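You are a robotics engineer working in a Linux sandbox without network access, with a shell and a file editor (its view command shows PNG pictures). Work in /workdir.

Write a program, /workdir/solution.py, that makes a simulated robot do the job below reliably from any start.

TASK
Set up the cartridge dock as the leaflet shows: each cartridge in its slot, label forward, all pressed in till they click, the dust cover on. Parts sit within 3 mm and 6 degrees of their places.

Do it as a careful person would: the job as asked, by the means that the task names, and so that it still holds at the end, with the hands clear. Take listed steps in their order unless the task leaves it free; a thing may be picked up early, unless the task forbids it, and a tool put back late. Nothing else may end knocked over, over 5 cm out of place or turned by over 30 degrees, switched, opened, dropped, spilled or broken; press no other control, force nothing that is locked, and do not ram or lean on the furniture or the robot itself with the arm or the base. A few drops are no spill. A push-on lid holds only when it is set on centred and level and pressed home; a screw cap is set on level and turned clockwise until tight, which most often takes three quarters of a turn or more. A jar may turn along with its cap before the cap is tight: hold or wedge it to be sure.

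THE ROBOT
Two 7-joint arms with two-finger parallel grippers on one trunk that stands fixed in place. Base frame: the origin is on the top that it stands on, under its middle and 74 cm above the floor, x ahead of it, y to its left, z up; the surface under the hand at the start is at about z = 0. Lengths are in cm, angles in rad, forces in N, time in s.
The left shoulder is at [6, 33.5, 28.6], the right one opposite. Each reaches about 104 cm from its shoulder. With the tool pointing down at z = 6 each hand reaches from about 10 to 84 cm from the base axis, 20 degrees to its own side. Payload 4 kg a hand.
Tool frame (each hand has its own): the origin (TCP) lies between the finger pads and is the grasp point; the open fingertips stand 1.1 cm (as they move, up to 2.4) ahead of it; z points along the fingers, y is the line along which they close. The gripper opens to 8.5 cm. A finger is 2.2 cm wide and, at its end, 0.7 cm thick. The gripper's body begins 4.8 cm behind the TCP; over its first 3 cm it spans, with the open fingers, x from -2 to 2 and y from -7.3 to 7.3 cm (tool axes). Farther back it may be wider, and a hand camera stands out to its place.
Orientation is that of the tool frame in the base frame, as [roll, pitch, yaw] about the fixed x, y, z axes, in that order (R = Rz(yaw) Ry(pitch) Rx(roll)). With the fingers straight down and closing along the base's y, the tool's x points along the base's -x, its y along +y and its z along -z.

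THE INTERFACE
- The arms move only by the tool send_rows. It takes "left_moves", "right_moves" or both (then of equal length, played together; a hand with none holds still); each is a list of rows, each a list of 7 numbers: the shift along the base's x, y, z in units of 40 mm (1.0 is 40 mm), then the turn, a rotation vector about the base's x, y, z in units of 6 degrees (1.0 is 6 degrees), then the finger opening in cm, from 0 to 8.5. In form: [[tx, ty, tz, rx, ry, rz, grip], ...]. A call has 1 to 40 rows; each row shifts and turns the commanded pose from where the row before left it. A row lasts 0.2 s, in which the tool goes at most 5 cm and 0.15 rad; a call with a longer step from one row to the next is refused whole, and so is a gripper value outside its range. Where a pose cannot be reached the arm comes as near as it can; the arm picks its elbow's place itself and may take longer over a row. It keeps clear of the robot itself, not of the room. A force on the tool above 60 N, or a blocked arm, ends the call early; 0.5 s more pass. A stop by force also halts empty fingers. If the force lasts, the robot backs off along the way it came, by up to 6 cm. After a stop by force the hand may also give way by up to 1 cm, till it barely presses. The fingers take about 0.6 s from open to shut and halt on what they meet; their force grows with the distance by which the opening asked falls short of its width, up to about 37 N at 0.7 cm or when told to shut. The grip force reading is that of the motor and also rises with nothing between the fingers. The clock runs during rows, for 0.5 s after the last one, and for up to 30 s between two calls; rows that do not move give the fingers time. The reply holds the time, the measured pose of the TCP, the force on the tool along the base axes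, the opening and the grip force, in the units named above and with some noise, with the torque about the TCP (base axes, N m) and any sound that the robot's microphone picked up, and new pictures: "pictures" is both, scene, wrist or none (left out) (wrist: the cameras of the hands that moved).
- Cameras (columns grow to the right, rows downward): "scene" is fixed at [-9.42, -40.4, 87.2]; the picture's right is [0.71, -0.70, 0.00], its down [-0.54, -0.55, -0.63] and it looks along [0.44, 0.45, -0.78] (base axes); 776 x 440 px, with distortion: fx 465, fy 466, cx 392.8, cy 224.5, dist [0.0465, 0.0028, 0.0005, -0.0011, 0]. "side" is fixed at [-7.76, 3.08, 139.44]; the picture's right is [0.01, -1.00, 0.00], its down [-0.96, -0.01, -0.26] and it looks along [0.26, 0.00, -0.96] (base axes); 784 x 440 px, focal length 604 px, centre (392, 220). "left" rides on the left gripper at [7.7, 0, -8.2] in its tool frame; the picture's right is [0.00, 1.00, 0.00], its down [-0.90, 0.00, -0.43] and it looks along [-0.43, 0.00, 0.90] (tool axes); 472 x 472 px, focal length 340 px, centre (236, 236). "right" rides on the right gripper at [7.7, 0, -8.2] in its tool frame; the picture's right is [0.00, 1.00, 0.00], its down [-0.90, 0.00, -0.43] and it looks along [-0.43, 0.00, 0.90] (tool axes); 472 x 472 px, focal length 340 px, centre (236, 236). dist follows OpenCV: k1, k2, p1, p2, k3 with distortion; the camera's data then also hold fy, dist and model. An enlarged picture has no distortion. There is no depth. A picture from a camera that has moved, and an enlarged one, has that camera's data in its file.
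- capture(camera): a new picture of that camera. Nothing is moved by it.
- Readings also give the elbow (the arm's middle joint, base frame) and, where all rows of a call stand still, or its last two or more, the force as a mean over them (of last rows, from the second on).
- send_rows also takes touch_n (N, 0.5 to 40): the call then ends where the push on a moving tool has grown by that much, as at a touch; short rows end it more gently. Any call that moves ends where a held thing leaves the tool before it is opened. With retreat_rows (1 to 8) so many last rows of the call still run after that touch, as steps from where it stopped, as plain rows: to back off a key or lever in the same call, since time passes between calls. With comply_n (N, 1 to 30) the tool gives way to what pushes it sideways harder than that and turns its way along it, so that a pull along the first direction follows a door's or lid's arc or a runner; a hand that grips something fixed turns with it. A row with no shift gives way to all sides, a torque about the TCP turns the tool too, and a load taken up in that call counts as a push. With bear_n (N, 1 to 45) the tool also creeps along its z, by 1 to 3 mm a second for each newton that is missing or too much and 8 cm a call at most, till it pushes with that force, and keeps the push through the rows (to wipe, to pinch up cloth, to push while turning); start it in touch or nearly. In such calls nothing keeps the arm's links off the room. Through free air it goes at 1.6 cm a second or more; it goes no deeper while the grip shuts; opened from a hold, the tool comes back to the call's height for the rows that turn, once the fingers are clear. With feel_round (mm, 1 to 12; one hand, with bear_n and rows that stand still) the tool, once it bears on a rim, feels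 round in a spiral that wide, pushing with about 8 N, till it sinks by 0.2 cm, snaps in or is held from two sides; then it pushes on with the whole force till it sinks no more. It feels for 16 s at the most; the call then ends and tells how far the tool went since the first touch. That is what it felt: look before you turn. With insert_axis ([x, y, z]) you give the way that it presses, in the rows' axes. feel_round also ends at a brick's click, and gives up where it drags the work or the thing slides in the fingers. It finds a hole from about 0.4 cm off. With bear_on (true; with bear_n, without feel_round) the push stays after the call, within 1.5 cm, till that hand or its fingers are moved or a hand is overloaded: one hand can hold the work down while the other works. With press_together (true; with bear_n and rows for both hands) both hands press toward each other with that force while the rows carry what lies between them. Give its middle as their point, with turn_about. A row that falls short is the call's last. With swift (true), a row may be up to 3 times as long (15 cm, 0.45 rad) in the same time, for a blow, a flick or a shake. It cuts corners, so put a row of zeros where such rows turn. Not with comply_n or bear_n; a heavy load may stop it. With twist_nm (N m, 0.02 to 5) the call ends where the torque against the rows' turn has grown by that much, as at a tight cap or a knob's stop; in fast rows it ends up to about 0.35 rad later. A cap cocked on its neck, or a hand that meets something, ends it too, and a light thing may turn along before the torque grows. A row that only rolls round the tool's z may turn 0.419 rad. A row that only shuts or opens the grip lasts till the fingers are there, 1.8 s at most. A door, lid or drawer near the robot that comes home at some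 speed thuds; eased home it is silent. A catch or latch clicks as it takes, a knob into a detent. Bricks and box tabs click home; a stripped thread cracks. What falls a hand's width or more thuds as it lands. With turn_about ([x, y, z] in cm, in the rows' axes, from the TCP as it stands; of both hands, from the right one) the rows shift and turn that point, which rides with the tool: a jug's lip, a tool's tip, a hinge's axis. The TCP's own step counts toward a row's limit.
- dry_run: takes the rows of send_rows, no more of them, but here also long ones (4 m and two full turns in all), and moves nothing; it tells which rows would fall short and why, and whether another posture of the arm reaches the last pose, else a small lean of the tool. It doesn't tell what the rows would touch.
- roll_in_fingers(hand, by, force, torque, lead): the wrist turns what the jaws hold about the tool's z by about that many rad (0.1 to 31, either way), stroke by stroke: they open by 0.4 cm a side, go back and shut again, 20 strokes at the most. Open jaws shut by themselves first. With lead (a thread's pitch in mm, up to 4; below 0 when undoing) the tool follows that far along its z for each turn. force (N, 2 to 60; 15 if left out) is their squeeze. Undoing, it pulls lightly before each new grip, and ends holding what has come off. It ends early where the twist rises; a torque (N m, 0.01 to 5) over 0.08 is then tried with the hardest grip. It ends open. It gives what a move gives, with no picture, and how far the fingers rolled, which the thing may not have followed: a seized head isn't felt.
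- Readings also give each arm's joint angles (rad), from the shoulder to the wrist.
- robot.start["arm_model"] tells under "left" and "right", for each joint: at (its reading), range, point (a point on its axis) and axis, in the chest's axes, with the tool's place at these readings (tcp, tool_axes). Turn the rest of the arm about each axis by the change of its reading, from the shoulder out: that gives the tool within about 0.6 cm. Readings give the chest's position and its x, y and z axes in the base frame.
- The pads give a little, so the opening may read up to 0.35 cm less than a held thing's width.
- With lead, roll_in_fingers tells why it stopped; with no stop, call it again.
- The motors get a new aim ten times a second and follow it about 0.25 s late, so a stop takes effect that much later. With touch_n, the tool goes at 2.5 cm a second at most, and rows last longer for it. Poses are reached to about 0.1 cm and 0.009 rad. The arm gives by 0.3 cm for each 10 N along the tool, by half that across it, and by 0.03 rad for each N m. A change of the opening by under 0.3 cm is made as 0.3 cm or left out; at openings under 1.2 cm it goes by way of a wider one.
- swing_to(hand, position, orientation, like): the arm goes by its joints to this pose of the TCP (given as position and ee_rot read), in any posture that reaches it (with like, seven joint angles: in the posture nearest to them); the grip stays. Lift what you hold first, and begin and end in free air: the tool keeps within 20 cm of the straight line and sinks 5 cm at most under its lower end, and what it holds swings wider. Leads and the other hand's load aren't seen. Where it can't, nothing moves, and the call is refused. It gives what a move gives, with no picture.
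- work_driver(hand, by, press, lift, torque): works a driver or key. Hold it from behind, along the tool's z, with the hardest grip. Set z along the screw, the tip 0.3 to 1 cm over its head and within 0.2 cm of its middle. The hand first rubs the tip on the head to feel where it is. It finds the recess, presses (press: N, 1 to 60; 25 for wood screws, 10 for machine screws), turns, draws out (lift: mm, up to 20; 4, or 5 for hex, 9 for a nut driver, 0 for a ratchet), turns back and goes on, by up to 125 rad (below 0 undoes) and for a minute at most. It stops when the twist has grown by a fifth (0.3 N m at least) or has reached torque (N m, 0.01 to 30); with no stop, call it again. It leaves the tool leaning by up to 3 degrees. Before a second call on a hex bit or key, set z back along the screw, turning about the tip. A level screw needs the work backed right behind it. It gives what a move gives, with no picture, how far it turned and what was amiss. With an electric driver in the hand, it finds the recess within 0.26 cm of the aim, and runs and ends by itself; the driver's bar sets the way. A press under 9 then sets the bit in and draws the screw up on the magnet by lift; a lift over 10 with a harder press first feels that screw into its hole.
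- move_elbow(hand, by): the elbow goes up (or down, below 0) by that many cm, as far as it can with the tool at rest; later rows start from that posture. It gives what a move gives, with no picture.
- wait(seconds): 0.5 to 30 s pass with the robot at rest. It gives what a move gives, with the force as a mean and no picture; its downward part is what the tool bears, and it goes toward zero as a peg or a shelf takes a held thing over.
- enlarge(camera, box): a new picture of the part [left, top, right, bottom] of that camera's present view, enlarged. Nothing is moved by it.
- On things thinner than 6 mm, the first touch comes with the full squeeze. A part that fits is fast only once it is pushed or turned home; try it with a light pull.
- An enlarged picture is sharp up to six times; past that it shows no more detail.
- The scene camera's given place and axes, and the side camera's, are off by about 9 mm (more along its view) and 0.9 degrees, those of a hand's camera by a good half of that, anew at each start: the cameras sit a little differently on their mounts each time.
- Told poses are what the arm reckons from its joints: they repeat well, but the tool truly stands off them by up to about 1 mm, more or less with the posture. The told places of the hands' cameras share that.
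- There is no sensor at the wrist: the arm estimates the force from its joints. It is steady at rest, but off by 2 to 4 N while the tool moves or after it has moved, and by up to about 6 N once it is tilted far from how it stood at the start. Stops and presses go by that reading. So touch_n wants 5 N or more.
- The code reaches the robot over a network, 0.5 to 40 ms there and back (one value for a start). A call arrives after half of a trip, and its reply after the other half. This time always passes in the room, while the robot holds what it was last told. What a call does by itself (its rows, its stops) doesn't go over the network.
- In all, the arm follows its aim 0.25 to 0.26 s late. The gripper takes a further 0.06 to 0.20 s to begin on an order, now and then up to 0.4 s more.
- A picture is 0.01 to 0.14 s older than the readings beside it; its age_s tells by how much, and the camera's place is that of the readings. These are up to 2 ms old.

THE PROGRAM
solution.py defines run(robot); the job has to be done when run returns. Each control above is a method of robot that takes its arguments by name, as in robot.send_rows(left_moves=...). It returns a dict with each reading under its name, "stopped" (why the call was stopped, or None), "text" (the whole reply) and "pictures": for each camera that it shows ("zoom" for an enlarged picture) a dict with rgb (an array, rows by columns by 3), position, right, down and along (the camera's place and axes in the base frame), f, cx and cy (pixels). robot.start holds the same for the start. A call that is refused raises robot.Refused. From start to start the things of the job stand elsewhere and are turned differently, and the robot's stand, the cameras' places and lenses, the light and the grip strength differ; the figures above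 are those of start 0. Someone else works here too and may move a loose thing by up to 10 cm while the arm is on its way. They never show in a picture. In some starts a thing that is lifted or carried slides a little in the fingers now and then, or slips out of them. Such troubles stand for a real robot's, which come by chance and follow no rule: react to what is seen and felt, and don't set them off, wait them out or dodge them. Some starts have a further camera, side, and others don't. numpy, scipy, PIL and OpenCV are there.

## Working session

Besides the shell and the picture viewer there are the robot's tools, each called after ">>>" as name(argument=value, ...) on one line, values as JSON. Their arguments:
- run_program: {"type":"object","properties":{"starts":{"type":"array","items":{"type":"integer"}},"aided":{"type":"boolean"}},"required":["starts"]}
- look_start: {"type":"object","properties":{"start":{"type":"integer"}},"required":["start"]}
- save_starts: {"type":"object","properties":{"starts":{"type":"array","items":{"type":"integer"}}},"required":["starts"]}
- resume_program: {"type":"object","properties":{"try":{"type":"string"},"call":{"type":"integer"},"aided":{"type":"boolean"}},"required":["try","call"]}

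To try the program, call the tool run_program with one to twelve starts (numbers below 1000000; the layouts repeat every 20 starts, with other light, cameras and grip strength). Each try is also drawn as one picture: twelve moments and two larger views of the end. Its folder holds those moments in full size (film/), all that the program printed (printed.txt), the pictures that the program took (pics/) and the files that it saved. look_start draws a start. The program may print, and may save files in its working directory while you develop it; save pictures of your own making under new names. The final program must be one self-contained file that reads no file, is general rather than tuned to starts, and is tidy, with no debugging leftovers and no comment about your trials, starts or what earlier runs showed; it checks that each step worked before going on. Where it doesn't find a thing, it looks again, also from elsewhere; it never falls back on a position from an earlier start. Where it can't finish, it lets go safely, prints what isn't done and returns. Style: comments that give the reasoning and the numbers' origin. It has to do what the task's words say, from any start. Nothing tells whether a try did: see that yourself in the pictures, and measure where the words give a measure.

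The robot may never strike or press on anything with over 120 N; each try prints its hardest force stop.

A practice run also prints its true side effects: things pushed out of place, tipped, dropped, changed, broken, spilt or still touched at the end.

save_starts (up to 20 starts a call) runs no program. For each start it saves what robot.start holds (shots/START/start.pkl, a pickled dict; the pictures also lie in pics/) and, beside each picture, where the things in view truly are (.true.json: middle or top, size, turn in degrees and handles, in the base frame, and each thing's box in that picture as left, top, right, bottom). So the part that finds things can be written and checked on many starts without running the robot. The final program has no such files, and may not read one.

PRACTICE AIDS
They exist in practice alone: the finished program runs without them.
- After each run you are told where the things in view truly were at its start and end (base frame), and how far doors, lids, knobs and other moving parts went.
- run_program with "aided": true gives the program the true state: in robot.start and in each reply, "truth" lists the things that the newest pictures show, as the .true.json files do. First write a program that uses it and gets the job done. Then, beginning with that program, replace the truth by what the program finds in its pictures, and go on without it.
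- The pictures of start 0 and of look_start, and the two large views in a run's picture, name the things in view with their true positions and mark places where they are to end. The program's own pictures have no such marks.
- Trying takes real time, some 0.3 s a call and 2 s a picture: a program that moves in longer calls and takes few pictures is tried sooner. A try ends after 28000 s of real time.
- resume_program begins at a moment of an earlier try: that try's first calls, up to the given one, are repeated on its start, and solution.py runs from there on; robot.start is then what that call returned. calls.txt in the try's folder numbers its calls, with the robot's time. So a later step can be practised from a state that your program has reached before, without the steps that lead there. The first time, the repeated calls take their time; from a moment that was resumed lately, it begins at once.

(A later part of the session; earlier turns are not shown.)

>>> run_program(starts=[77,78,79,80,81,82], aided=true)

```text
start 77: the program ran to its end; ended at 145 s after 79 calls; force stops 0; side effects: none; picture: runs/022_start77/film.png
truly, at the start (base frame, cm): dust cover middle [39.9, 32.2, 4.3], turned 86.0 degrees; purple design cartridge middle [25.6, 4.2, 1.7], turned 108.0 degrees; yellow design cartridge middle [30.3, -19.2, 1.7], turned -70.0 degrees; green design cartridge middle [27.7, 24.2, 1.7], turned -121.0 degrees; red design cartridge middle [17.4, 20.8, 1.7], turned -35.0 degrees; blue design cartridge middle [25.5, 36.7, 1.7], turned 37.0 degrees; orange design cartridge middle [25.3, -5.2, 1.7], turned 168.0 degrees; link stick middle [22.0, 8.0, 3.2], turned -90.0 degrees; selector knob middle [15.5, -24.1, 1.4], turned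 112.0 degrees; dock leaflet middle [59.5, 8.0, 13.3], turned -90.0 degrees; cartridge dock middle [36.0, 8.0, 3.2], turned -90.0 degrees; blue project board middle [32.5, 8.0, 1.0], turned -90.0 degrees
truly, at the end (base frame, cm): dust cover middle [39.9, 32.2, 4.3], turned 86.0 degrees; purple design cartridge middle [25.6, 4.2, 1.7], turned 108.0 degrees; yellow design cartridge middle [30.3, -19.2, 1.7], turned -70.0 degrees; green design cartridge middle [27.7, 24.2, 1.7], turned -121.0 degrees; red design cartridge middle [17.4, 20.8, 1.7], turned -35.0 degrees; blue design cartridge middle [25.5, 36.7, 1.7], turned 37.0 degrees; orange design cartridge middle [25.3, -5.2, 1.7], turned 168.0 degrees; link stick middle [37.9, -18.1, 3.2], turned -150.0 degrees; selector knob middle [15.5, -24.1, 1.4], turned 112.0 degrees
Traceback (most recent call last):
  File "solution.py", line 2137, in run
    with contextlib.redirect_stdout(w.f): staged(w) if SCEN else w.work()
                                          ~~~~~~^^^
  File "solution.py", line 2118, in staged
    s.line(arm, shift((place + 6 * Z - p.pose[:3, 3]) * [1, 1, 0]) @ arm.tool @ turn(X, 25)); s.line(arm, shift(-4 * Z) @ arm.tool); s.let_go(arm)
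    ~~~~~~^^^^^^^^^^^^^^^^^^^^^^^^^^^^^^^^^^^^^^^^^^^^^^^^^^^^^^^^^^^^^^^^^^^^^^^^^^^^^^^^^^
  File "solution.py", line 529, in line
    raise Setback(f"the {arm.name} hand fell short of its goal")
<run_path>.Setback: the right hand fell short of its goal

start 78: the program ran to its end; ended at 148 s after 82 calls; force stops 0; side effects: none; picture: runs/022_start78/film.png
truly, at the start (base frame, cm): dust cover middle [41.0, 30.5, 4.3], turned -90.0 degrees; purple design cartridge middle [14.4, -7.2, 1.2], turned -72.0 degrees; yellow design cartridge middle [35.8, -18.6, 1.7], turned -93.0 degrees; green design cartridge middle [26.9, 32.5, 1.7], turned 23.0 degrees; red design cartridge middle [19.3, 3.5, 1.7], turned -81.0 degrees; blue design cartridge middle [19.3, 33.3, 1.7], turned 77.0 degrees; orange design cartridge middle [24.8, -5.9, 1.7], turned -99.0 degrees; link stick middle [22.0, 8.0, 3.2], turned -90.0 degrees; selector knob middle [17.1, -23.0, 1.8], turned 89.0 degrees; cartridge dock middle [36.0, 8.0, 3.2], turned -90.0 degrees; blue project board middle [32.5, 8.0, 1.0], turned -90.0 degrees; dock leaflet middle [59.7, 10.4, 13.3], turned -90.0 degrees
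truly, at the end (base frame, cm): dust cover middle [41.0, 30.5, 4.3], turned -90.0 degrees; purple design cartridge middle [14.4, -7.2, 1.2], turned -72.0 degrees; yellow design cartridge middle [35.8, -18.6, 1.7], turned -93.0 degrees; green design cartridge middle [26.9, 32.5, 1.7], turned 23.0 degrees; red design cartridge middle [19.3, 3.5, 1.7], turned -81.0 degrees; blue design cartridge middle [19.3, 33.3, 1.7], turned 77.0 degrees; orange design cartridge middle [24.8, -5.9, 1.7], turned -99.0 degrees; link stick middle [28.1, -19.9, 3.2], turned -120.0 degrees; selector knob middle [17.1, -23.0, 1.8], turned 89.0 degrees
Traceback (most recent call last):
  File "solution.py", line 2137, in run
    with contextlib.redirect_stdout(w.f): staged(w) if SCEN else w.work()
                                          ~~~~~~^^^
  File "solution.py", line 2118, in staged
    s.line(arm, shift((place + 6 * Z - p.pose[:3, 3]) * [1, 1, 0]) @ arm.tool @ turn(X, 25)); s.line(arm, shift(-4 * Z) @ arm.tool); s.let_go(arm)
    ~~~~~~^^^^^^^^^^^^^^^^^^^^^^^^^^^^^^^^^^^^^^^^^^^^^^^^^^^^^^^^^^^^^^^^^^^^^^^^^^^^^^^^^^
  File "solution.py", line 529, in line
    raise Setback(f"the {arm.name} hand fell short of its goal")
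<run_path>.Setback: the right hand fell short of its goal

start 79: the program ran to its end; ended at 145 s after 80 calls; force stops 0; side effects: none; picture: runs/022_start79/film.png
truly, at the start (base frame, cm): dust cover middle [46.4, 39.2, 4.1], turned -93.0 degrees; purple design cartridge middle [17.5, -16.0, 1.7], turned -119.0 degrees; yellow design cartridge middle [33.1, -20.8, 1.7], turned -124.0 degrees; green design cartridge middle [30.8, 34.8, 1.7], turned -6.0 degrees; red design cartridge middle [18.0, 21.5, 1.7], turned 129.0 degrees; blue design cartridge middle [14.9, 27.4, 1.3], turned -178.0 degrees; orange design cartridge middle [19.9, 14.6, 3.7], turned -58.0 degrees; link stick middle [22.0, 8.0, 3.2], turned -90.0 degrees; selector knob middle [15.5, -25.1, 1.4], turned 34.0 degrees; dock leaflet middle [59.5, 8.0, 13.3], turned -90.0 degrees; cartridge dock middle [36.0, 8.0, 3.2], turned -90.0 degrees; blue project board middle [32.5, 8.0, 1.0], turned -90.0 degrees
truly, at the end (base frame, cm): dust cover middle [46.4, 39.2, 4.1], turned -93.0 degrees; purple design cartridge middle [17.5, -16.0, 1.7], turned -119.0 degrees; yellow design cartridge middle [33.1, -20.8, 1.7], turned -124.0 degrees; green design cartridge middle [30.8, 34.8, 1.7], turned -6.0 degrees; red design cartridge middle [18.0, 21.5, 1.7], turned 129.0 degrees; blue design cartridge middle [14.9, 27.4, 1.3], turned -178.0 degrees; orange design cartridge middle [19.9, 14.6, 3.7], turned -58.0 degrees; link stick middle [38.1, -14.0, 3.2], turned -150.0 degrees; selector knob middle [15.5, -25.1, 1.4], turned 34.0 degrees
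Traceback (most recent call last):
  File "solution.py", line 2137, in run
    with contextlib.redirect_stdout(w.f): staged(w) if SCEN else w.work()
                                          ~~~~~~^^^
  File "solution.py", line 2118, in staged
    s.line(arm, shift((place + 6 * Z - p.pose[:3, 3]) * [1, 1, 0]) @ arm.tool @ turn(X, 25)); s.line(arm, shift(-4 * Z) @ arm.tool); s.let_go(arm)
    ~~~~~~^^^^^^^^^^^^^^^^^^^^^^^^^^^^^^^^^^^^^^^^^^^^^^^^^^^^^^^^^^^^^^^^^^^^^^^^^^^^^^^^^^
  File "solution.py", line 529, in line
    raise Setback(f"the {arm.name} hand fell short of its goal")
<run_path>.Setback: the right hand fell short of its goal

start 80: the program ran to its end; ended at 518 s after 320 calls; force stops 0; side effects: none; picture: runs/022_start80/film.png
truly, at the start (base frame, cm): dust cover middle [39.8, 39.5, 4.3], turned -153.0 degrees; purple design cartridge middle [23.7, 35.4, 1.7], turned 174.0 degrees; yellow design cartridge middle [34.9, -14.0, 1.7], turned -32.0 degrees; green design cartridge middle [28.4, 23.4, 1.7], turned 159.0 degrees; red design cartridge middle [25.2, -20.5, 1.7], turned 2.0 degrees; blue design cartridge middle [12.3, 18.7, 0.8], turned 128.0 degrees; orange design cartridge middle [17.3, -1.6, 1.7], turned 158.0 degrees; link stick middle [22.0, 8.0, 3.2], turned -90.0 degrees; selector knob middle [20.1, -30.5, 0.9], turned -14.0 degrees; cartridge dock middle [36.0, 8.0, 3.2], turned -90.0 degrees; blue project board middle [32.5, 8.0, 1.0], turned -90.0 degrees; dock leaflet middle [60.1, 8.3, 13.3], turned -90.0 degrees
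truly, at the end (base frame, cm): dust cover middle [36.1, 10.4, 8.0], turned 89.0 degrees; purple design cartridge middle [23.7, 35.4, 1.7], turned 174.0 degrees; yellow design cartridge middle [34.9, -14.0, 1.7], turned -32.0 degrees; green design cartridge middle [28.4, 23.4, 1.7], turned 159.0 degrees; red design cartridge middle [25.2, -20.5, 1.7], turned 2.0 degrees; blue design cartridge middle [12.3, 18.7, 0.8], turned 128.0 degrees; orange design cartridge middle [17.3, -1.6, 1.7], turned 158.0 degrees; link stick middle [39.0, -1.4, 5.2], turned -89.0 degrees; selector knob middle [20.1, -30.5, 0.9], turned -14.0 degrees
undone ['purple cartridge', 'yellow cartridge', 'green cartridge', 'red cartridge', 'blue cartridge', 'orange cartridge', 'knob', 'dust cover'] setbacks [0, 0, 0, 0, 0, 0, 2, 0, 0] time 518 cpu 33

start 81: the program ran to its end; ended at 383 s after 216 calls; force stops 0; side effects: none; picture: runs/022_start81/film.png
truly, at the start (base frame, cm): dust cover middle [44.0, 34.6, 4.3], turned -80.0 degrees; purple design cartridge middle [18.0, -6.5, 1.7], turned -177.0 degrees; yellow design cartridge middle [28.2, -23.4, 1.7], turned 93.0 degrees; green design cartridge middle [27.2, 25.0, 3.7], turned -167.0 degrees; red design cartridge middle [13.8, 15.5, 1.1], turned 93.0 degrees; blue design cartridge middle [24.1, -0.2, 1.7], turned -58.0 degrees; orange design cartridge middle [13.7, -21.1, 1.2], turned 121.0 degrees; link stick middle [22.0, 3.0, 3.2], turned -90.0 degrees; selector knob middle [17.9, -33.9, 0.9], turned -131.0 degrees; dock leaflet middle [60.2, 1.0, 13.3], turned -90.0 degrees; cartridge dock middle [36.0, 3.0, 3.2], turned -90.0 degrees; blue project board middle [32.5, 3.0, 1.0], turned -90.0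 degrees
truly, at the end (base frame, cm): dust cover middle [36.0, 5.4, 7.7], turned -90.0 degrees; purple design cartridge middle [18.0, -6.5, 1.7], turned -177.0 degrees; yellow design cartridge middle [28.2, -23.4, 1.7], turned 93.0 degrees; green design cartridge middle [27.2, 25.0, 3.7], turned -167.0 degrees; red design cartridge middle [13.8, 15.5, 1.1], turned 93.0 degrees; blue design cartridge middle [24.1, -0.2, 1.7], turned -58.0 degrees; orange design cartridge middle [13.3, -21.2, 1.1], turned 119.0 degrees; link stick middle [39.0, -6.4, 5.2], turned 90.0 degrees; selector knob middle [17.9, -33.9, 0.9], turned -131.0 degrees
undone ['purple cartridge', 'yellow cartridge', 'green cartridge', 'red cartridge', 'blue cartridge', 'orange cartridge', 'knob'] setbacks [0, 0, 0, 0, 0, 0, 0, 0, 0] time 384 cpu 32

start 82: the program ran to its end; ended at 481 s after 317 calls; force stops 0; side effects: none; picture: runs/022_start82/film.png
truly, at the start (base frame, cm): dust cover middle [41.0, 30.5, 4.3], turned -90.0 degrees; purple design cartridge middle [26.4, 34.8, 1.7], turned -95.0 degrees; yellow design cartridge middle [27.3, -17.5, 1.7], turned 111.0 degrees; green design cartridge middle [50.1, 35.1, 1.3], turned -88.0 degrees; red design cartridge middle [18.3, 14.5, 1.7], turned 180.0 degrees; blue design cartridge middle [23.5, 28.7, 3.7], turned 152.0 degrees; orange design cartridge middle [19.3, 5.0, 1.7], turned -93.0 degrees; link stick middle [22.0, 8.0, 3.2], turned -90.0 degrees; selector knob middle [19.2, -25.8, 1.5], turned -141.0 degrees; dock leaflet middle [59.5, 8.0, 13.3], turned -90.0 degrees; cartridge dock middle [36.0, 8.0, 3.2], turned -90.0 degrees; blue project board middle [32.5, 8.0, 1.0], turned -90.0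 degrees
truly, at the end (base frame, cm): dust cover middle [36.0, 10.3, 7.7], turned -90.0 degrees; purple design cartridge middle [24.8, 34.2, 1.7], turned -111.0 degrees; yellow design cartridge middle [27.3, -17.5, 1.7], turned 111.0 degrees; green design cartridge middle [51.3, 35.4, 1.1], turned -91.0 degrees; red design cartridge middle [18.3, 14.5, 1.7], turned 180.0 degrees; blue design cartridge middle [23.5, 28.7, 3.7], turned 152.0 degrees; orange design cartridge middle [34.1, 46.7, 0.8], turned 0.0 degrees; link stick middle [39.0, -1.4, 5.2], turned 90.0 degrees; selector knob middle [19.2, -25.8, 1.5], turned -141.0 degrees
undone ['purple cartridge', 'yellow cartridge', 'green cartridge', 'red cartridge', 'blue cartridge', 'orange cartridge', 'knob'] setbacks [0, 0, 0, 0, 0, 0, 0, 0, 0] time 481 cpu 43
```

```bash
cd /workdir; cat tmp/mcfull.txt | tail -40; wc -l src/*.py; cat dbg.py; cat mk.sh lg.sh
```

```text
    22 src/00_head.py
    70 src/10_geom.py
    80 src/20_kin.py
    85 src/30_body.py
   283 src/40_arms.py
   179 src/45_things.py
   137 src/50_views.py
   159 src/55_fit.py
   298 src/60_scene.py
   219 src/70_looks.py
   229 src/80_plans.py
   272 src/90_work.py
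  2033 total


# ---- development only
import pickle, time, traceback
class Tape:
    def __init__(s, robot):
        s.r, s.Refused, s.start, s.fh = robot, robot.Refused, robot.start, open('tape.pkl', 'wb'); s.put(dict(robot.start, pictures={}))
    def put(s, x): pickle.dump(x, s.fh); s.fh.flush()
    def __getattr__(s, name):
        def f(**k):
            try: o = getattr(s.r, name)(**k)
            except s.Refused as e:
                s.put((name, k, str(e))); raise
            c = dict(o); c['pictures'] = {n: dict(p, rgb=cv2.imencode('.png', p['rgb'])[1]) for n, p in (o.get('pictures') or {}).items()}
            s.put((name, k, c)); return o
        return f
def tkey(p): return {'knob': 'selector knob', 'dock': 'cartridge dock'}.get(p.name, p.name.replace(' cartridge', ' design cartridge') if p.name.endswith(' cartridge') else p.name)
CHAOS = 0
class Dbg(Worker):
    out = None
    def __init__(s, robot):
        s.truth, s.n, s.t, s.depth_, s.f, s.cpu = {}, 0, 0, 0, s.out or open('log.txt', 'w'), time.process_time(); s.maxf = 0
        super().__init__(robot); s.drops = {}; s.rng = np.random.default_rng(int(np.abs(robot.start['left_joint angles']).sum() * 1000 + 10 * np.abs(robot.start['right_position']).sum()))
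    def log(s, *a): print(f'{s.n:4d} {s.t:6.1f} c{time.process_time()-s.cpu:4.0f}', '  ' * s.depth_, *a, file=s.f, flush=True)
    def swing_leg(s, arm, a, b):
        p = arm.held
        if p and s.drops.get(p.name, 0) < (2 if p.name == 'knob' else 1) and s.rng.random() < CHAOS * (0.6 if 'cart' in p.name else 1.5):
            s.drops[p.name] = s.drops.get(p.name, 0) + 1
            Worker.swing_leg(s, arm, a, a + s.rng.uniform(.1, 1) * (b - a))
            s.log('CHAOS drop', p.name, p.pose[:3, 3].round(1))
            s.rows(arm, opening=arm.gap + 2, still=5); s.rows(arm, opening=0, still=3)
            s.log('CHAOS: still held?')
        return Worker.swing_leg(s, arm, a, b)
    def err(s, p):
        t = s.truth.get(tkey(p))
        if p.pose is None: return 'none'
        if not t or t['n'] < s.n - 1: return f'at {apply(p.pose, getattr(p, "middle", np.zeros(3))).round(1).tolist()}'
        if p.name == 'dock': return f"err {np.round(p.pose[:2, 3] - t['centre'][:2], 2).tolist()} yaw {np.degrees(np.arctan2(p.pose[1,0], p.pose[0,0])):.1f}/{t['yaw']}"
        yaw = (np.degrees(np.arctan2(p.pose[1, 1], p.pose[0, 1])) - t['yaw'] + 90) % 180 - 90
        return f"true {t['centre']} t{t.get('tilt',0)} err {np.round(apply(p.pose, p.middle) - t['centre'], 2).tolist()} t{angle_between(p.pose[:3, 2], Z) - t.get('tilt',0):.1f} y{0 if p.name == 'knob' else yaw:.1f}"
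    def call(s, c, **k):
        try: o = super().call(c, **k)
        except Refusal as e:
            s.n += 1; s.log('REFUSED', str(e)[:160]); raise
        s.n += 1; s.t = o.get('time_s', s.t)
        tr = o.get('truth') or []
        for t in tr['things'] if isinstance(tr, dict) else tr: s.truth[t['name']] = dict(t, n=s.n)
        heard = [l for l in o['text'].splitlines() if l.startswith('heard')]
        a = s.left if 'left_moves' in k or k.get('hand') == 'left' else s.right
        if o.get('stopped') or heard: s.log('!!', 'touch' if 'as much as was asked' in str(o.get('stopped')) else 'sank' if 'it sank' in str(o.get('stopped')) else str(o.get('stopped'))[:120], *heard, a.force.round(0).tolist(), a.gap, f'proud {(a.held.pose - s.scene.dock.pose @ a.held.goals[0])[2, 3]:.2f}' if a.held else '')
        if 'feel_round' in k: s.log('FEEL', [l for l in o['text'].splitlines() if 'first touch' in l])
        if c == 'swing_to':
            a = s.left if k['hand'] == 'left' else s.right
            if np.abs(a.q - k['like']).max() > 0.15: s.log('posture differs', (a.q - k['like']).round(2))
        return o
def _wrap(name):
    def f(s, *a, **k):
        d = [x.name for x in a if hasattr(x, 'name')]
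        part = next((x for x in a if isinstance(x, Part)), None) or next((x.held for x in a if isinstance(x, Arm)), None)
        if name == 'take': d.append(f'w{a[2].width:.1f} play{a[3]} tilt{tilt_of(a[1].pose @ a[4]):.0f} area{a[2].contact(a[4][None])[0][0]:.2f}')
        quiet = name in ('look_at_grip', 'confirm', 'measure_grip', 'let_go')
        g0 = a[0].grip if name == 'measure_grip' else None; e0 = s.err(part) if g0 is not None else ''
        if not quiet: s.log(name, *d)
        s.depth_ += 1
        try: r = getattr(Worker, name)(s, *a, **k)
        except Setback as e:
            s.log('SETBACK in', name, str(e)[:200], s.err(part) if part else ''); raise
        finally: s.depth_ -= 1
        if name in ('locate', 'confirm'): s.log(name, '->', s.err(part))
        if name == 'take': s.log('   gap', a[0].gap, 'force', a[0].force.round(1))
        if name == 'measure_grip': s.log(name, '-> slid', np.round(apart(np.linalg.inv(g0), np.linalg.inv(a[0].grip)), 2), 'same' if g0 is a[0].grip else '', e0, '=>', s.err(part).split('err')[-1])
        if name == 'let_go' and part: s.log(name, 'off dock', np.min([apart(part.pose, s.scene.dock.pose @ g) for g in part.goals], axis=0).round(2))
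        if name == 'get_bearings': s.log('dock', s.err(s.scene.dock), [a.offset.round(2).tolist() for a in s.arms], len(s.scene.holders), 'unfound', [p.name for p in s.scene.parts if p.pose is None], 'leaflet', s.scene.leaflet.pose is not None)
        return r
    setattr(Dbg, name, f)
for _n in 'get_bearings locate take hand_over set_down insert press check_dock confirm measure_grip look_at_grip let_go refind_dock recover survey finish nudge'.split(): _wrap(_n)
SCEN = 1
def staged(s):
    s.get_bearings(); sc = s.scene
    def until(p, stop=lambda: False):
        while p.seat is None and p.setbacks < 6 and not stop():
            if not s.attempt(s.step, p): p.setbacks += 1
    p = sc.parts[6]; until(p, lambda: p.arm); arm = p.arm
    place = s.free_places(p, range(22, 28, 2), range(-20, 21, 2))[0][0]
    s.line(arm, shift((place + 6 * Z - p.pose[:3, 3]) * [1, 1, 0]) @ arm.tool @ turn(X, 25)); s.line(arm, shift(-4 * Z) @ arm.tool); s.let_go(arm)
    p.hint, p.pose = place, None; s.log('STAGED'); until(p)
    p = sc.cover; s.log('STAGE cover'); until(p, lambda: p.arm); arm = p.arm; s.rest(arm.other)
    face = turn(Y, 90 if s.rng.random() < .5 else -90); ways = []
    for place, room in s.free_places(p, range(26, 44, 2), range(24, 44, 2))[:12]:
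        for f in (turn(Y, 90), turn(Y, -90)):
            for yaw in range(0, 360, 30):
                T = shift(place + (2.2 - p.lowest(f)) * Z) @ turn(Z, yaw) @ f @ shift(-p.middle * [0, 0, 1]); tool = T @ arm.grip
                if hand_gap(tool[None], 1.4, PLAY, [TABLE, *sc.boxes((p,))])[0] > 0 and (w := s.reach_in(arm, tool, STANDOFF * Z, arm.gap, s.resting(arm.other))): ways.append((w[2], T, w[0]))
        if ways: break
    if ways:
        s.plan_set_down = lambda *a: min(ways, key=lambda w: w[0])[1:]; s.attempt(s.set_down, arm); del s.plan_set_down
        p.hint, p.pose = p.pose[:3, 3], None
    s.log('STAGED', len(ways)); until(p); s.attempt(s.check_dock)
_run, _Worker = run, Worker
def run(robot):
    tape = Tape(robot); w = Dbg(tape)
    try:
        try:
            with contextlib.redirect_stdout(w.f): staged(w) if SCEN else w.work()
        finally: w.finish()
        print('undone', [p.name for p in w.scene.parts if p.seat is None], 'setbacks', [p.setbacks for p in w.scene.parts], 'time', round(w.t), 'cpu', round(time.process_time() - w.cpu))
    except Exception:
        print(traceback.format_exc()[-1200:])
cat src/*.py > k.py; cat src/*.py dbg.py > solution.py; cp solution.py kd.py; python -c "import kd"
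grep -v "confirm ->\|  gap \|FEEL\|REFUSED\|posture differs\|SETBACK in \(take\|insert\|hand_over\)\|  recover$" runs/$1/log.txt | sed 's/stopped in row//; s/send_rows //; s/it sank and bears again, or is held from two sides; the comm[a-z ]*/sank/; s/the force on the tool changed by as much as was asked[a-z; ]*/touch/; s/ cartridge//g' | cut -c1-${2:-200}
```

```bash
cd /workdir; cat src/90_work.py
```

```text
# ----------------------------------------------------------------------------- doing the job
TOUCH = 8       # N; the force reading is off by up to 4 N while the tool moves
PRESS = 25      # N; the latches take at less, and the fingers hold more
TRIES = 12      # setbacks allowed for each part


def clicked(reply):
    return any(line.startswith("heard") and ("snap" in line or "click" in line) for line in reply["text"].splitlines())


class Worker(Planner):
    """Brings the parts home one by one. Each step is chosen from the present state, so any step can be redone."""

    def hold(self, arm, part, pinch, grip):
        if part.arm:
            part.arm.held = None
        part.arm, arm.held, arm.pinch, arm.grip = arm, part, pinch, grip

    def let_go(self, arm):
        """Opens the fingers and backs out along them."""
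        if arm.held:
            arm.held.arm, arm.held = None, None
        arm.way_out = backed(arm.tool, STANDOFF)
        self.fingers(arm, arm.pinch.width + PLAY)
        self.back_out(arm)

    def back_out(self, arm):
        if arm.way_out is not None:
            goal, arm.way_out = arm.way_out, None
            self.rows(arm, goal, step=1.5)

    def take(self, arm, part, pinch, play, grip, other=None):
        """Goes in to a part, on the table or in the other hand, and closes the fingers on it."""
        tool = part.pose @ grip
        way = self.reach_in(arm, tool, -STANDOFF * tool[:3, 2], pinch.width + play, other, margin=0.5)
        if not way:
            raise Setback(f"the {arm.name} hand cannot reach the {part.name}")
        self.swing(arm, way[0])
        self.fingers(arm, pinch.width + play)
        arm.way_out = arm.tool
        for distance in (3.5, 3):
            view = self.snap(arm)
            if part.arm is None:
                self.confirm(part, view)
            elif part.shows_to == "other":
                self.measure_grip(part.arm, view, edge_on=True)
            # The table's height is known better than the part's, so the fingertips are kept off it.
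            fingers = place_balls(part.pose @ grip, hand_balls(round(pinch.width, 1)))
            lift = shift(max(0.2 - gap_to_boxes(fingers, [TABLE, *self.scene.board.boxes()]), 0) * Z)
            tool = lift @ part.pose @ grip
            self.line(arm, backed(tool, distance), step=1.0, touch_n=TOUCH)
        self.line(arm, tool, step=0.5, touch_n=TOUCH)
        # The pads centre and square the part, so only the depth that was reached counts.
        grip = np.linalg.solve(part.pose, backed(tool, (tool - arm.tool)[:3, 3] @ tool[:3, 2]))
        self.rows(arm, opening=0, still=3)
        if abs(arm.gap - pinch.width) > 0.35:
            gap = arm.gap
            self.fingers(arm, pinch.width + play)
            raise Setback(f"the fingers closed to {gap:.1f} cm instead of {pinch.width:.1f} cm")
        self.hold(arm, part, pinch, grip)

    def pick(self, part, plan):
        _, arm, pinch, play, grip = plan
        self.rest(arm.other)
        self.take(arm, part, pinch, play, grip)
        part.taken_at = part.setbacks
        arm.way_out = shift(STANDOFF * Z) @ arm.tool
        for goal in part.goals:
            # What already stands in its place is pressed again, not pulled: it may be latched after all.
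            off = np.linalg.solve(self.scene.dock.pose @ goal, part.pose)
            if np.linalg.norm(off[:2, 3]) < 0.5 and off[2, 3] < part.travel + 0.3 and apart(off, np.eye(4))[1] < 12:
                return self.press(arm, goal, again=True)
        if self.rows(arm, shift(2.5 * Z) @ arm.tool, step=0.5, touch_n=2 * TOUCH)["stopped"]:
            self.let_go(arm)
            raise Setback(f"the {part.name} did not come up")
        self.line(arm, arm.way_out, step=1.5)
        arm.way_out = None

    def nudge(self, part, plan):
        arm, q, tool, push = plan
        self.rest(arm.other)
        self.swing(arm, q)
        self.fingers(arm, 0)
        arm.way_out = arm.tool
        self.line(arm, tool, step=0.5, touch_n=TOUCH)
        part.pose, part.hint = None, part.pose[:3, 3] + push
        self.rows(arm, shift(push) @ tool, step=0.4, touch_n=TOUCH)
        arm.way_out = backed(arm.tool, STANDOFF)
        self.back_out(arm)

    def fetch(self, part):
        """Picks a part up. If there is no room for that, sets a loose neighbour aside or pushes the part free."""
        self.locate(part)
        for other in self.scene.loose():
            if other.pose is None and other.hint is not None:
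                with contextlib.suppress(Setback):
                    self.locate(other)
        if part.pose is None:
            return
        plan = self.plan_pick(part)
        if plan:
            return self.pick(part, plan)
        others = [other for other in self.scene.loose() if other is not part and other.pose is not None]
        for other in sorted(others, key=lambda other: gap_to_boxes(as_balls(part.pose[:3, 3]), other.boxes()))[:3]:
            if self.plan_pick(part, without=(other,)):
                self.locate(other)
                if plan := self.plan_pick(other, aside=True):
                    self.pick(other, plan)
                    return self.set_down(other.arm, part.hint if part.pose is None else part.pose[:3, 3])
        if part.pose is None:
            return
        plan = self.plan_nudge(part)
        # The holders round it are looked for afresh, in case one of them was a shadow.
        self.scene.holders = [holder for holder in self.scene.holders if apart(holder.pose, part.pose)[0] > 8]
        if plan:
            self.nudge(part, plan)
        raise Setback(f"there was no room for the fingers round the {part.name}")

    def hand_over(self, giver, plan):
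        (_, pinch, grip, q), part, taker = plan, giver.held, giver.other
        self.rest(taker)
        self.swing(giver, q)
        self.take(taker, part, pinch, PLAY, grip, giver.behind_fingers(giver.q))
        taker.way_out = None
        self.let_go(giver)
        self.rest(giver)

    def set_down(self, arm, away_from=None):
        plan = self.plan_set_down(arm, away_from)
        if not plan:
            raise Setback(f"there is no place to set the {arm.held.name} down")
        self.rest(arm.other)
        self.swing(arm, plan[1])
        arm.way_out, tool = arm.tool, plan[0] @ arm.grip
        self.line(arm, shift(3 * Z) @ tool, step=1.0, touch_n=TOUCH)
        self.rows(arm, shift(-0.1 * Z) @ tool, step=0.3, touch_n=6)
        self.let_go(arm)

    def insert(self, arm, plan):
        (_, goal, q), part = plan, arm.held
        self.rest(arm.other)
        self.swing(arm, q)
        if part.shows_to == "other":
            self.look_at_grip(arm)
        view = self.snap(arm)
        if part.shows_to == "own":
            self.measure_grip(arm, view)
        if not self.scene.follow_dock([view]):
            planned = self.scene.dock.pose
            self.refind_dock()
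            if apart(planned, self.scene.dock.pose)[0] > 0.5:
                return
            self.rest(arm.other)
            self.swing(arm, q)
        if not np.isfinite(self.seating_cost(part, arm.pinch, arm.grip[None], goal)[0]):
            return
        tool = shift(arm.aim) @ self.scene.dock.pose @ goal @ arm.grip
        arm.way_out = shift(STANDOFF * Z) @ tool
        self.line(arm, arm.way_out)
        self.line(arm, shift((part.travel + 1.5) * Z) @ tool, step=1.0, touch_n=TOUCH)
        self.line(arm, shift((part.travel + 0.4) * Z) @ tool, step=0.4, touch_n=TOUCH)
        self.press(arm, goal)

    def press(self, arm, goal, again=False):
        """Presses the part home, and lets go only if it went home. A part that is pressed again may not click again."""
        part = arm.held

        def proud():
            return (part.pose - self.scene.dock.pose @ goal)[2, 3]

        def sink(beyond_home, step, force):
            return self.rows(arm, shift(-(proud() + beyond_home) * Z) @ arm.tool, step=step, touch_n=force)

        # Only what stops at the mouth feels round for it; a part that is in already would drag the dock about.
        replies = [sink(0.4, 0.2, TOUCH)]
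        if proud() > max(part.travel - 0.4, part.travel / 2):
            replies.append(self.rows(arm, still=2, bear_n=PRESS, feel_round=min(4 + 2 * part.misses, 8), insert_axis=[0, 0, -1]))
        # The arm gives by 0.75 cm under the press, and the part may have slid in the fingers.
        if proud() < part.travel - 0.15 and not any(map(clicked, replies)):
            replies.append(sink(1.3, 0.15, PRESS if part.clicks else 2 * TOUCH))
        if not any(map(clicked, replies)) and (proud() > 0.25 or (part.clicks and not again)):
            part.misses += 1
            raise Setback(f"the {part.name} did not go home")
        # Where the part truly went in tells how far this arm's aim is off; half of that is put down to chance.
        arm.aim[:2] += 0.5 * (np.clip((part.pose - self.scene.dock.pose @ goal)[:2, 3], -0.4, 0.4) - arm.aim[:2])
        part.seat = goal
        self.let_go(arm)
        self.scene.move_dock(self.scene.dock.pose)

    def check_dock(self):
        """Looks the dock over; a part that is not in its place counts as loose again."""
        views = self.inspect(self.scene.dock.pose[:3, 3] + 3 * Z, 26)
        if not self.scene.follow_dock(views):
            self.refind_dock()
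            views = self.inspect(self.scene.dock.pose[:3, 3] + 3 * Z, 26)
        seated = [part for part in self.scene.parts if part.seat is not None]
        covered = self.scene.cover in seated
        for part in seated[-1:] if covered else seated:
            T = fit(part, part.pose, views, (0.6, 0.4, 0.3, 0.2, 0.15), self.scene.blockers(part, part.pose))
            # A plug that is out of its latch stands 0.9 cm proud; a cover with one side on the rim, 0.25 cm.
            if apart(T, part.pose)[0] > (0.65 if part.clicks else 0.22) or self.scene.missing(part, views):
                part.seat, part.pose = None, T
                raise Setback(f"the {part.name} is not in its place")

    def step(self, part):
        """Does the next thing that this part needs."""
        for arm in self.arms:
            if arm.held and arm.held is not part:
                return self.set_down(arm)
        arm = part.arm
        if arm is None:
            # The last chance to check the other parts is before the cover comes over them.
            if part is self.scene.cover and part.pose is not None and apart(part.pose, self.scene.dock.pose)[0] > 20:
                self.check_dock()
            return self.fetch(part)
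        # After two setbacks the grip is suspect, and the part is taken afresh.
        if part.setbacks >= part.taken_at + 2:
            return self.set_down(arm)
        direct = self.plan_seating(arm, part, arm.pinch, arm.grip)
        if not direct or direct[0] > HANDOVER + 3:
            if meeting := self.plan_handover(arm):
                return self.hand_over(arm, meeting)
        return self.insert(arm, direct) if direct else self.set_down(arm)

    def recover(self):
        """Takes stock after a setback and brings both hands into free air."""
        self.call("wait", seconds=1.0)
        for arm in self.arms:
            self.back_out(arm)

    def attempt(self, action, *arguments):
        """Runs a step; tells whether it went through."""
        try:
            action(*arguments)
            return True
        except Setback as setback:
            print(f"Setback: {setback}.")
            with contextlib.suppress(Setback):
                self.recover()
            return False

    def work(self):
        if not any(self.attempt(self.get_bearings) for _ in range(3)):
            return
        for _ in range(150):
            part = next((part for part in self.scene.parts if part.seat is None), None)
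            if part is None:
                if self.attempt(self.check_dock):
                    return
            elif not self.attempt(self.step, part):
                part.setbacks += 1
                if part.setbacks > TRIES:
                    return

    def finish(self):
        """Leaves nothing in the hands and both hands clear."""
        for arm in self.arms:
            if arm.held:
                any(self.attempt(self.set_down, arm) or not arm.held for _ in range(2))
            self.attempt(self.rest, arm)


def run(robot):
    worker = Worker(robot)
    try:
        worker.work()
    finally:
        worker.finish()
    undone = [part.name for part in worker.scene.parts if part.seat is None]
    print("Not done: " + ", ".join(undone) + "." if undone else "The dock is set up.")
```

```bash
cd /workdir; ps aux | grep -c "mc.py"; ps aux | grep "mc.py" | head -3; ls -la tmp/mcfull.txt; for s in 80 81 82; do echo == $s; sh lg.sh 022_start$s 170; done
```

```text
3
agent    10893  0.0  0.0   4164  2564 ?        R    22:57   0:00 grep mc.py
-rw-r--r-- 1 agent agent 0 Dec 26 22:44 tmp/mcfull.txt
== 80
   0    0.0 c   0  get_bearings
   0    0.0 c   0    survey
  49   77.9 c  17  dock err [0.05, 0.01] yaw 0.2/-90.0 [[-0.04, 0.07, 0.0], [0.04, -0.06, 0.0]] 7 unfound [] leaflet True
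  49   77.9 c  17  locate link stick
  58  104.6 c  19  locate -> true [22.0, 8.0, 3.2] t0 err [0.03, -0.04, -0.02] t0.7 y0.4
  60  111.0 c  19  take right link stick w0.9 play1.2 tilt1 area0.91
  76  134.8 c  19  let_go off dock [18.4  25.03]
  76  134.8 c  19  STAGED
  76  134.8 c  19  locate link stick
  96  163.3 c  20  locate -> true [27.4, 11.3, 1.4] t90 err [-0.03, -0.04, -0.09] t-5.1 y-1.6
  96  163.3 c  21  take left link stick w1.8 play1.2 tilt6 area0.44
 103  173.3 c  21      SETBACK in confirm the link stick is not where it was true [21.2, 10.6, 1.4] t90 err [6.2, 0.62, -0.05] t0.0 y0.9
Setback: the link stick is not where it was.
 105  176.2 c  21  locate link stick
 124  197.7 c  22  locate -> true [21.2, 10.6, 1.4] t90 err [0.15, 0.09, -0.23] t-1.6 y0.5
 124  197.7 c  23  nudge link stick
Setback: there was no room for the fingers round the link stick.
 130  215.3 c  23  locate link stick
 149  241.5 c  26  locate -> true [14.9, 10.5, 0.9] t72 err [0.26, -0.07, -0.41] t0.3 y0.2
 150  248.7 c  26  take right link stick w1.8 play1.2 tilt3 area0.27
 163  268.3 c  26  hand_over right
 168  277.0 c  26    take left link stick w1.8 play1.2 tilt52 area0.28
 182  298.6 c  26  insert left
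 192  313.6 c  27    press left
 193  315.4 c  27      !! touch [-0.0, -0.0, 3.0] 1.79 proud 1.17
 194  325.2 c  27      !! sank heard: snap [-1.0, 1.0, 1.0] 1.79 proud -0.25
 196  328.0 c  27      let_go off dock [0.65 1.1 ]
 196  328.0 c  27  STAGE cover
 196  328.0 c  27  check_dock
 206  339.7 c  27    refind_dock
 224  361.1 c  28  locate dust cover
 233  372.3 c  28  locate -> true [39.8, 39.5, 4.3] t0 err [-0.36, -0.04, 0.36] t1.1 y0.8
 233  372.3 c  28  take left dust cover w1.4 play1.2 tilt1 area0.65
 245  388.8 c  29  set_down left
 254  405.7 c  29    let_go off dock [ 25.99 119.66]
 254  405.7 c  29  STAGED 2
 254  405.7 c  29  locate dust cover
 273  430.9 c  31  locate -> true [37.2, 37.5, 4.3] t0 err [-0.08, 0.28, 0.12] t0.9 y-0.2
 273  430.9 c  31  take left dust cover w1.4 play1.2 tilt1 area0.65
 285  447.7 c  31  insert left
 294  462.8 c  32      measure_grip -> slid [0.23 0.09]  true [36.2, 10.6, 15.7] t0 err [-0.01, 0.25, 0.04] t0.1 y-0.3 =>  [-0.01, 0.04, -0.05] t0.1 y-0.3
 301  473.3 c  32    press left
 302  474.8 c  32      !! touch [-1.0, 1.0, 3.0] 1.4 proud 0.51
 304  493.9 c  32      !! touch [-2.0, -1.0, 2.0] 1.4 proud 0.21
 306  496.8 c  32      let_go off dock [0.31 3.62]
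 306  496.8 c  32  check_dock
 316  510.2 c  32    SETBACK in check_dock the dust cover is not in its place 
Setback: the dust cover is not in its place.
 317  511.9 c  32  finish
== 81
   0    0.0 c   0  get_bearings
   0    0.0 c   0    survey
  51   80.8 c  17  dock err [-0.03, 0.03] yaw -0.1/-90.0 [[0.04, -0.04, 0.0], [-0.04, 0.04, 0.0]] 7 unfound [] leaflet True
  51   80.8 c  17  locate link stick
  60  108.0 c  20  locate -> true [22.0, 3.0, 3.2] t0 err [-0.03, 0.06, 0.02] t0.7 y0.7
  60  108.0 c  20  take left link stick w0.9 play1.2 tilt1 area0.72
  76  133.4 c  21  let_go off dock [22.48 25.08]
  76  133.4 c  21  STAGED
  76  133.4 c  21  locate link stick
  97  166.2 c  25  locate -> true [18.1, -18.2, 1.4] t90 err [-0.03, 0.07, -0.02] t2.3 y-0.1
  98  176.6 c  26  take left link stick w1.8 play1.2 tilt2 area0.30
 112  196.7 c  27  hand_over left
 116  204.0 c  27    take right link stick w0.9 play1.2 tilt52 area0.36
 130  225.0 c  27  insert right
 139  236.8 c  27    press right
 140  239.0 c  27      !! touch [1.0, -0.0, 2.0] 0.88 proud 0.72
 141  242.2 c  27      !! touch heard: snap [0.0, -0.0, 3.0] 0.92 proud 0.20
 143  245.1 c  27      let_go off dock [0.23 0.43]
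 143  245.1 c  27  STAGE cover
 143  245.1 c  27  check_dock
 154  264.2 c  28  locate dust cover
 163  275.0 c  28  locate -> true [44.0, 34.6, 4.3] t0 err [-0.04, 0.03, -0.01] t0.2 y0.0
 163  275.0 c  28  take left dust cover w1.4 play1.2 tilt0 area0.65
 175  292.0 c  29  STAGED 0
 175  292.0 c  29  insert left
 185  307.3 c  30      measure_grip -> slid [0. 0.] same true [35.9, 5.4, 15.2] t0 err [0.03, -0.01, 0.52] t0.3 y-0.2 =>  [0.03, -0.01, 0.52] t0.3 y-0.2
 192  328.3 c  31      measure_grip -> slid [0.5  0.23]  true [35.9, 5.4, 15.2] t0 err [0.03, -0.01, 0.52] t0.3 y-0.2 =>  [0.03, -0.02, 0.02] t0.5 y-0.2
 200  340.4 c  32    press left
 201  342.3 c  32      !! touch [0.0, -2.0, -2.0] 1.4 proud 0.30
 203  361.4 c  32      !! touch [1.0, 0.0, 1.0] 1.4 proud -0.05
 205  364.2 c  32      let_go off dock [0.06 2.01]
 205  364.2 c  32  check_dock
 215  376.8 c  32  finish
== 82
   0    0.0 c   0  get_bearings
   0    0.0 c   0    survey
  48   74.2 c  17  dock err [-0.01, 0.03] yaw 0.1/-90.0 [[0.01, -0.08, 0.0], [-0.01, 0.08, 0.0]] 6 unfound [] leaflet True
  48   74.2 c  17  locate link stick
  57  100.5 c  19  locate -> true [22.0, 8.0, 3.2] t0 err [0.0, 0.03, 0.06] t0.6 y1.2
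  57  100.5 c  20  take left link stick w1.8 play1.2 tilt1 area0.67
  73  124.4 c  20  let_go off dock [15.81 24.82]
  73  124.4 c  20  STAGED
  73  124.4 c  20  locate link stick
  92  149.6 c  24  locate -> true [23.8, 4.3, 1.4] t90 err [-0.0, 0.06, 0.01] t0.2 y0.1
  92  149.6 c  24  locate green
 110  172.8 c  27  locate -> true [50.1, 35.1, 1.3] t73 err [-0.1, 0.01, 0.04] t2.0 y0.8
 110  172.8 c  28  locate orange
 119  184.8 c  30  locate -> true [19.2, 4.9, 1.7] t90 err [0.0, 0.06, 0.03] t2.3 y-0.3
 119  184.8 c  30  take left orange w4.2 play1.2 tilt2 area0.53
 131  201.5 c  30  set_down left
 141  218.2 c  31    let_go off dock [ 41.34 120.12]
 141  218.2 c  31  locate link stick
 152  231.3 c  31  locate -> true [23.8, 4.3, 1.4] t90 err [-0.03, 0.03, -0.05] t-0.8 y0.4
 152  231.3 c  31  locate green
 171  259.6 c  35  locate -> true [50.1, 35.1, 1.3] t73 err [-0.16, -0.0, 0.07] t1.8 y0.5
 171  259.6 c  35  take left link stick w1.8 play1.2 tilt2 area0.30
 183  277.8 c  35  hand_over left
 187  284.2 c  36    take right link stick w0.9 play1.2 tilt45 area0.36
 201  306.1 c  36  insert right
 210  317.6 c  36    press right
 211  320.1 c  36      !! touch [-0.0, 2.0, 1.0] 0.89 proud 0.57
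 212  323.5 c  36      !! touch heard: snap [-1.0, 2.0, 1.0] 0.89 proud 0.06
 214  326.3 c  36      let_go off dock [0.12 0.31]
 214  326.3 c  36  STAGE cover
 214  326.3 c  36  check_dock
 226  344.6 c  36  locate dust cover
 235  355.2 c  38  locate -> true [41.0, 30.5, 4.3] t0 err [-0.12, 0.07, 0.02] t0.4 y0.0
 235  355.2 c  38  take left dust cover w1.4 play1.2 tilt0 area0.65
 247  373.3 c  38  set_down left
 255  388.9 c  38    let_go off dock [ 24.34 119.69]
 255  388.9 c  38  STAGED 2
 255  388.9 c  38  locate dust cover
 274  416.1 c  41  locate -> true [37.3, 34.0, 4.3] t0 err [-0.04, -0.04, 0.2] t0.5 y0.3
 274  416.1 c  41  take left dust cover w1.4 play1.2 tilt1 area0.65
 286  432.7 c  41  insert left
 295  445.9 c  42      measure_grip -> slid [0.13 0.14]  true [36.0, 10.5, 15.7] t0 err [-0.02, 0.01, 0.0] t0.2 y0.2 =>  [-0.02, 0.13, 0.03] t0.4 y0.2
 302  456.3 c  42    press left
 303  458.2 c  42      !! touch [2.0, 2.0, -0.0] 1.39 proud 0.10
 304  460.1 c  42      !! touch [1.0, 1.0, 2.0] 1.39 proud 0.08
 306  462.9 c  42      let_go off dock [0.09 0.41]
 306  462.9 c  42  check_dock
 316  477.2 c  43  finish
```

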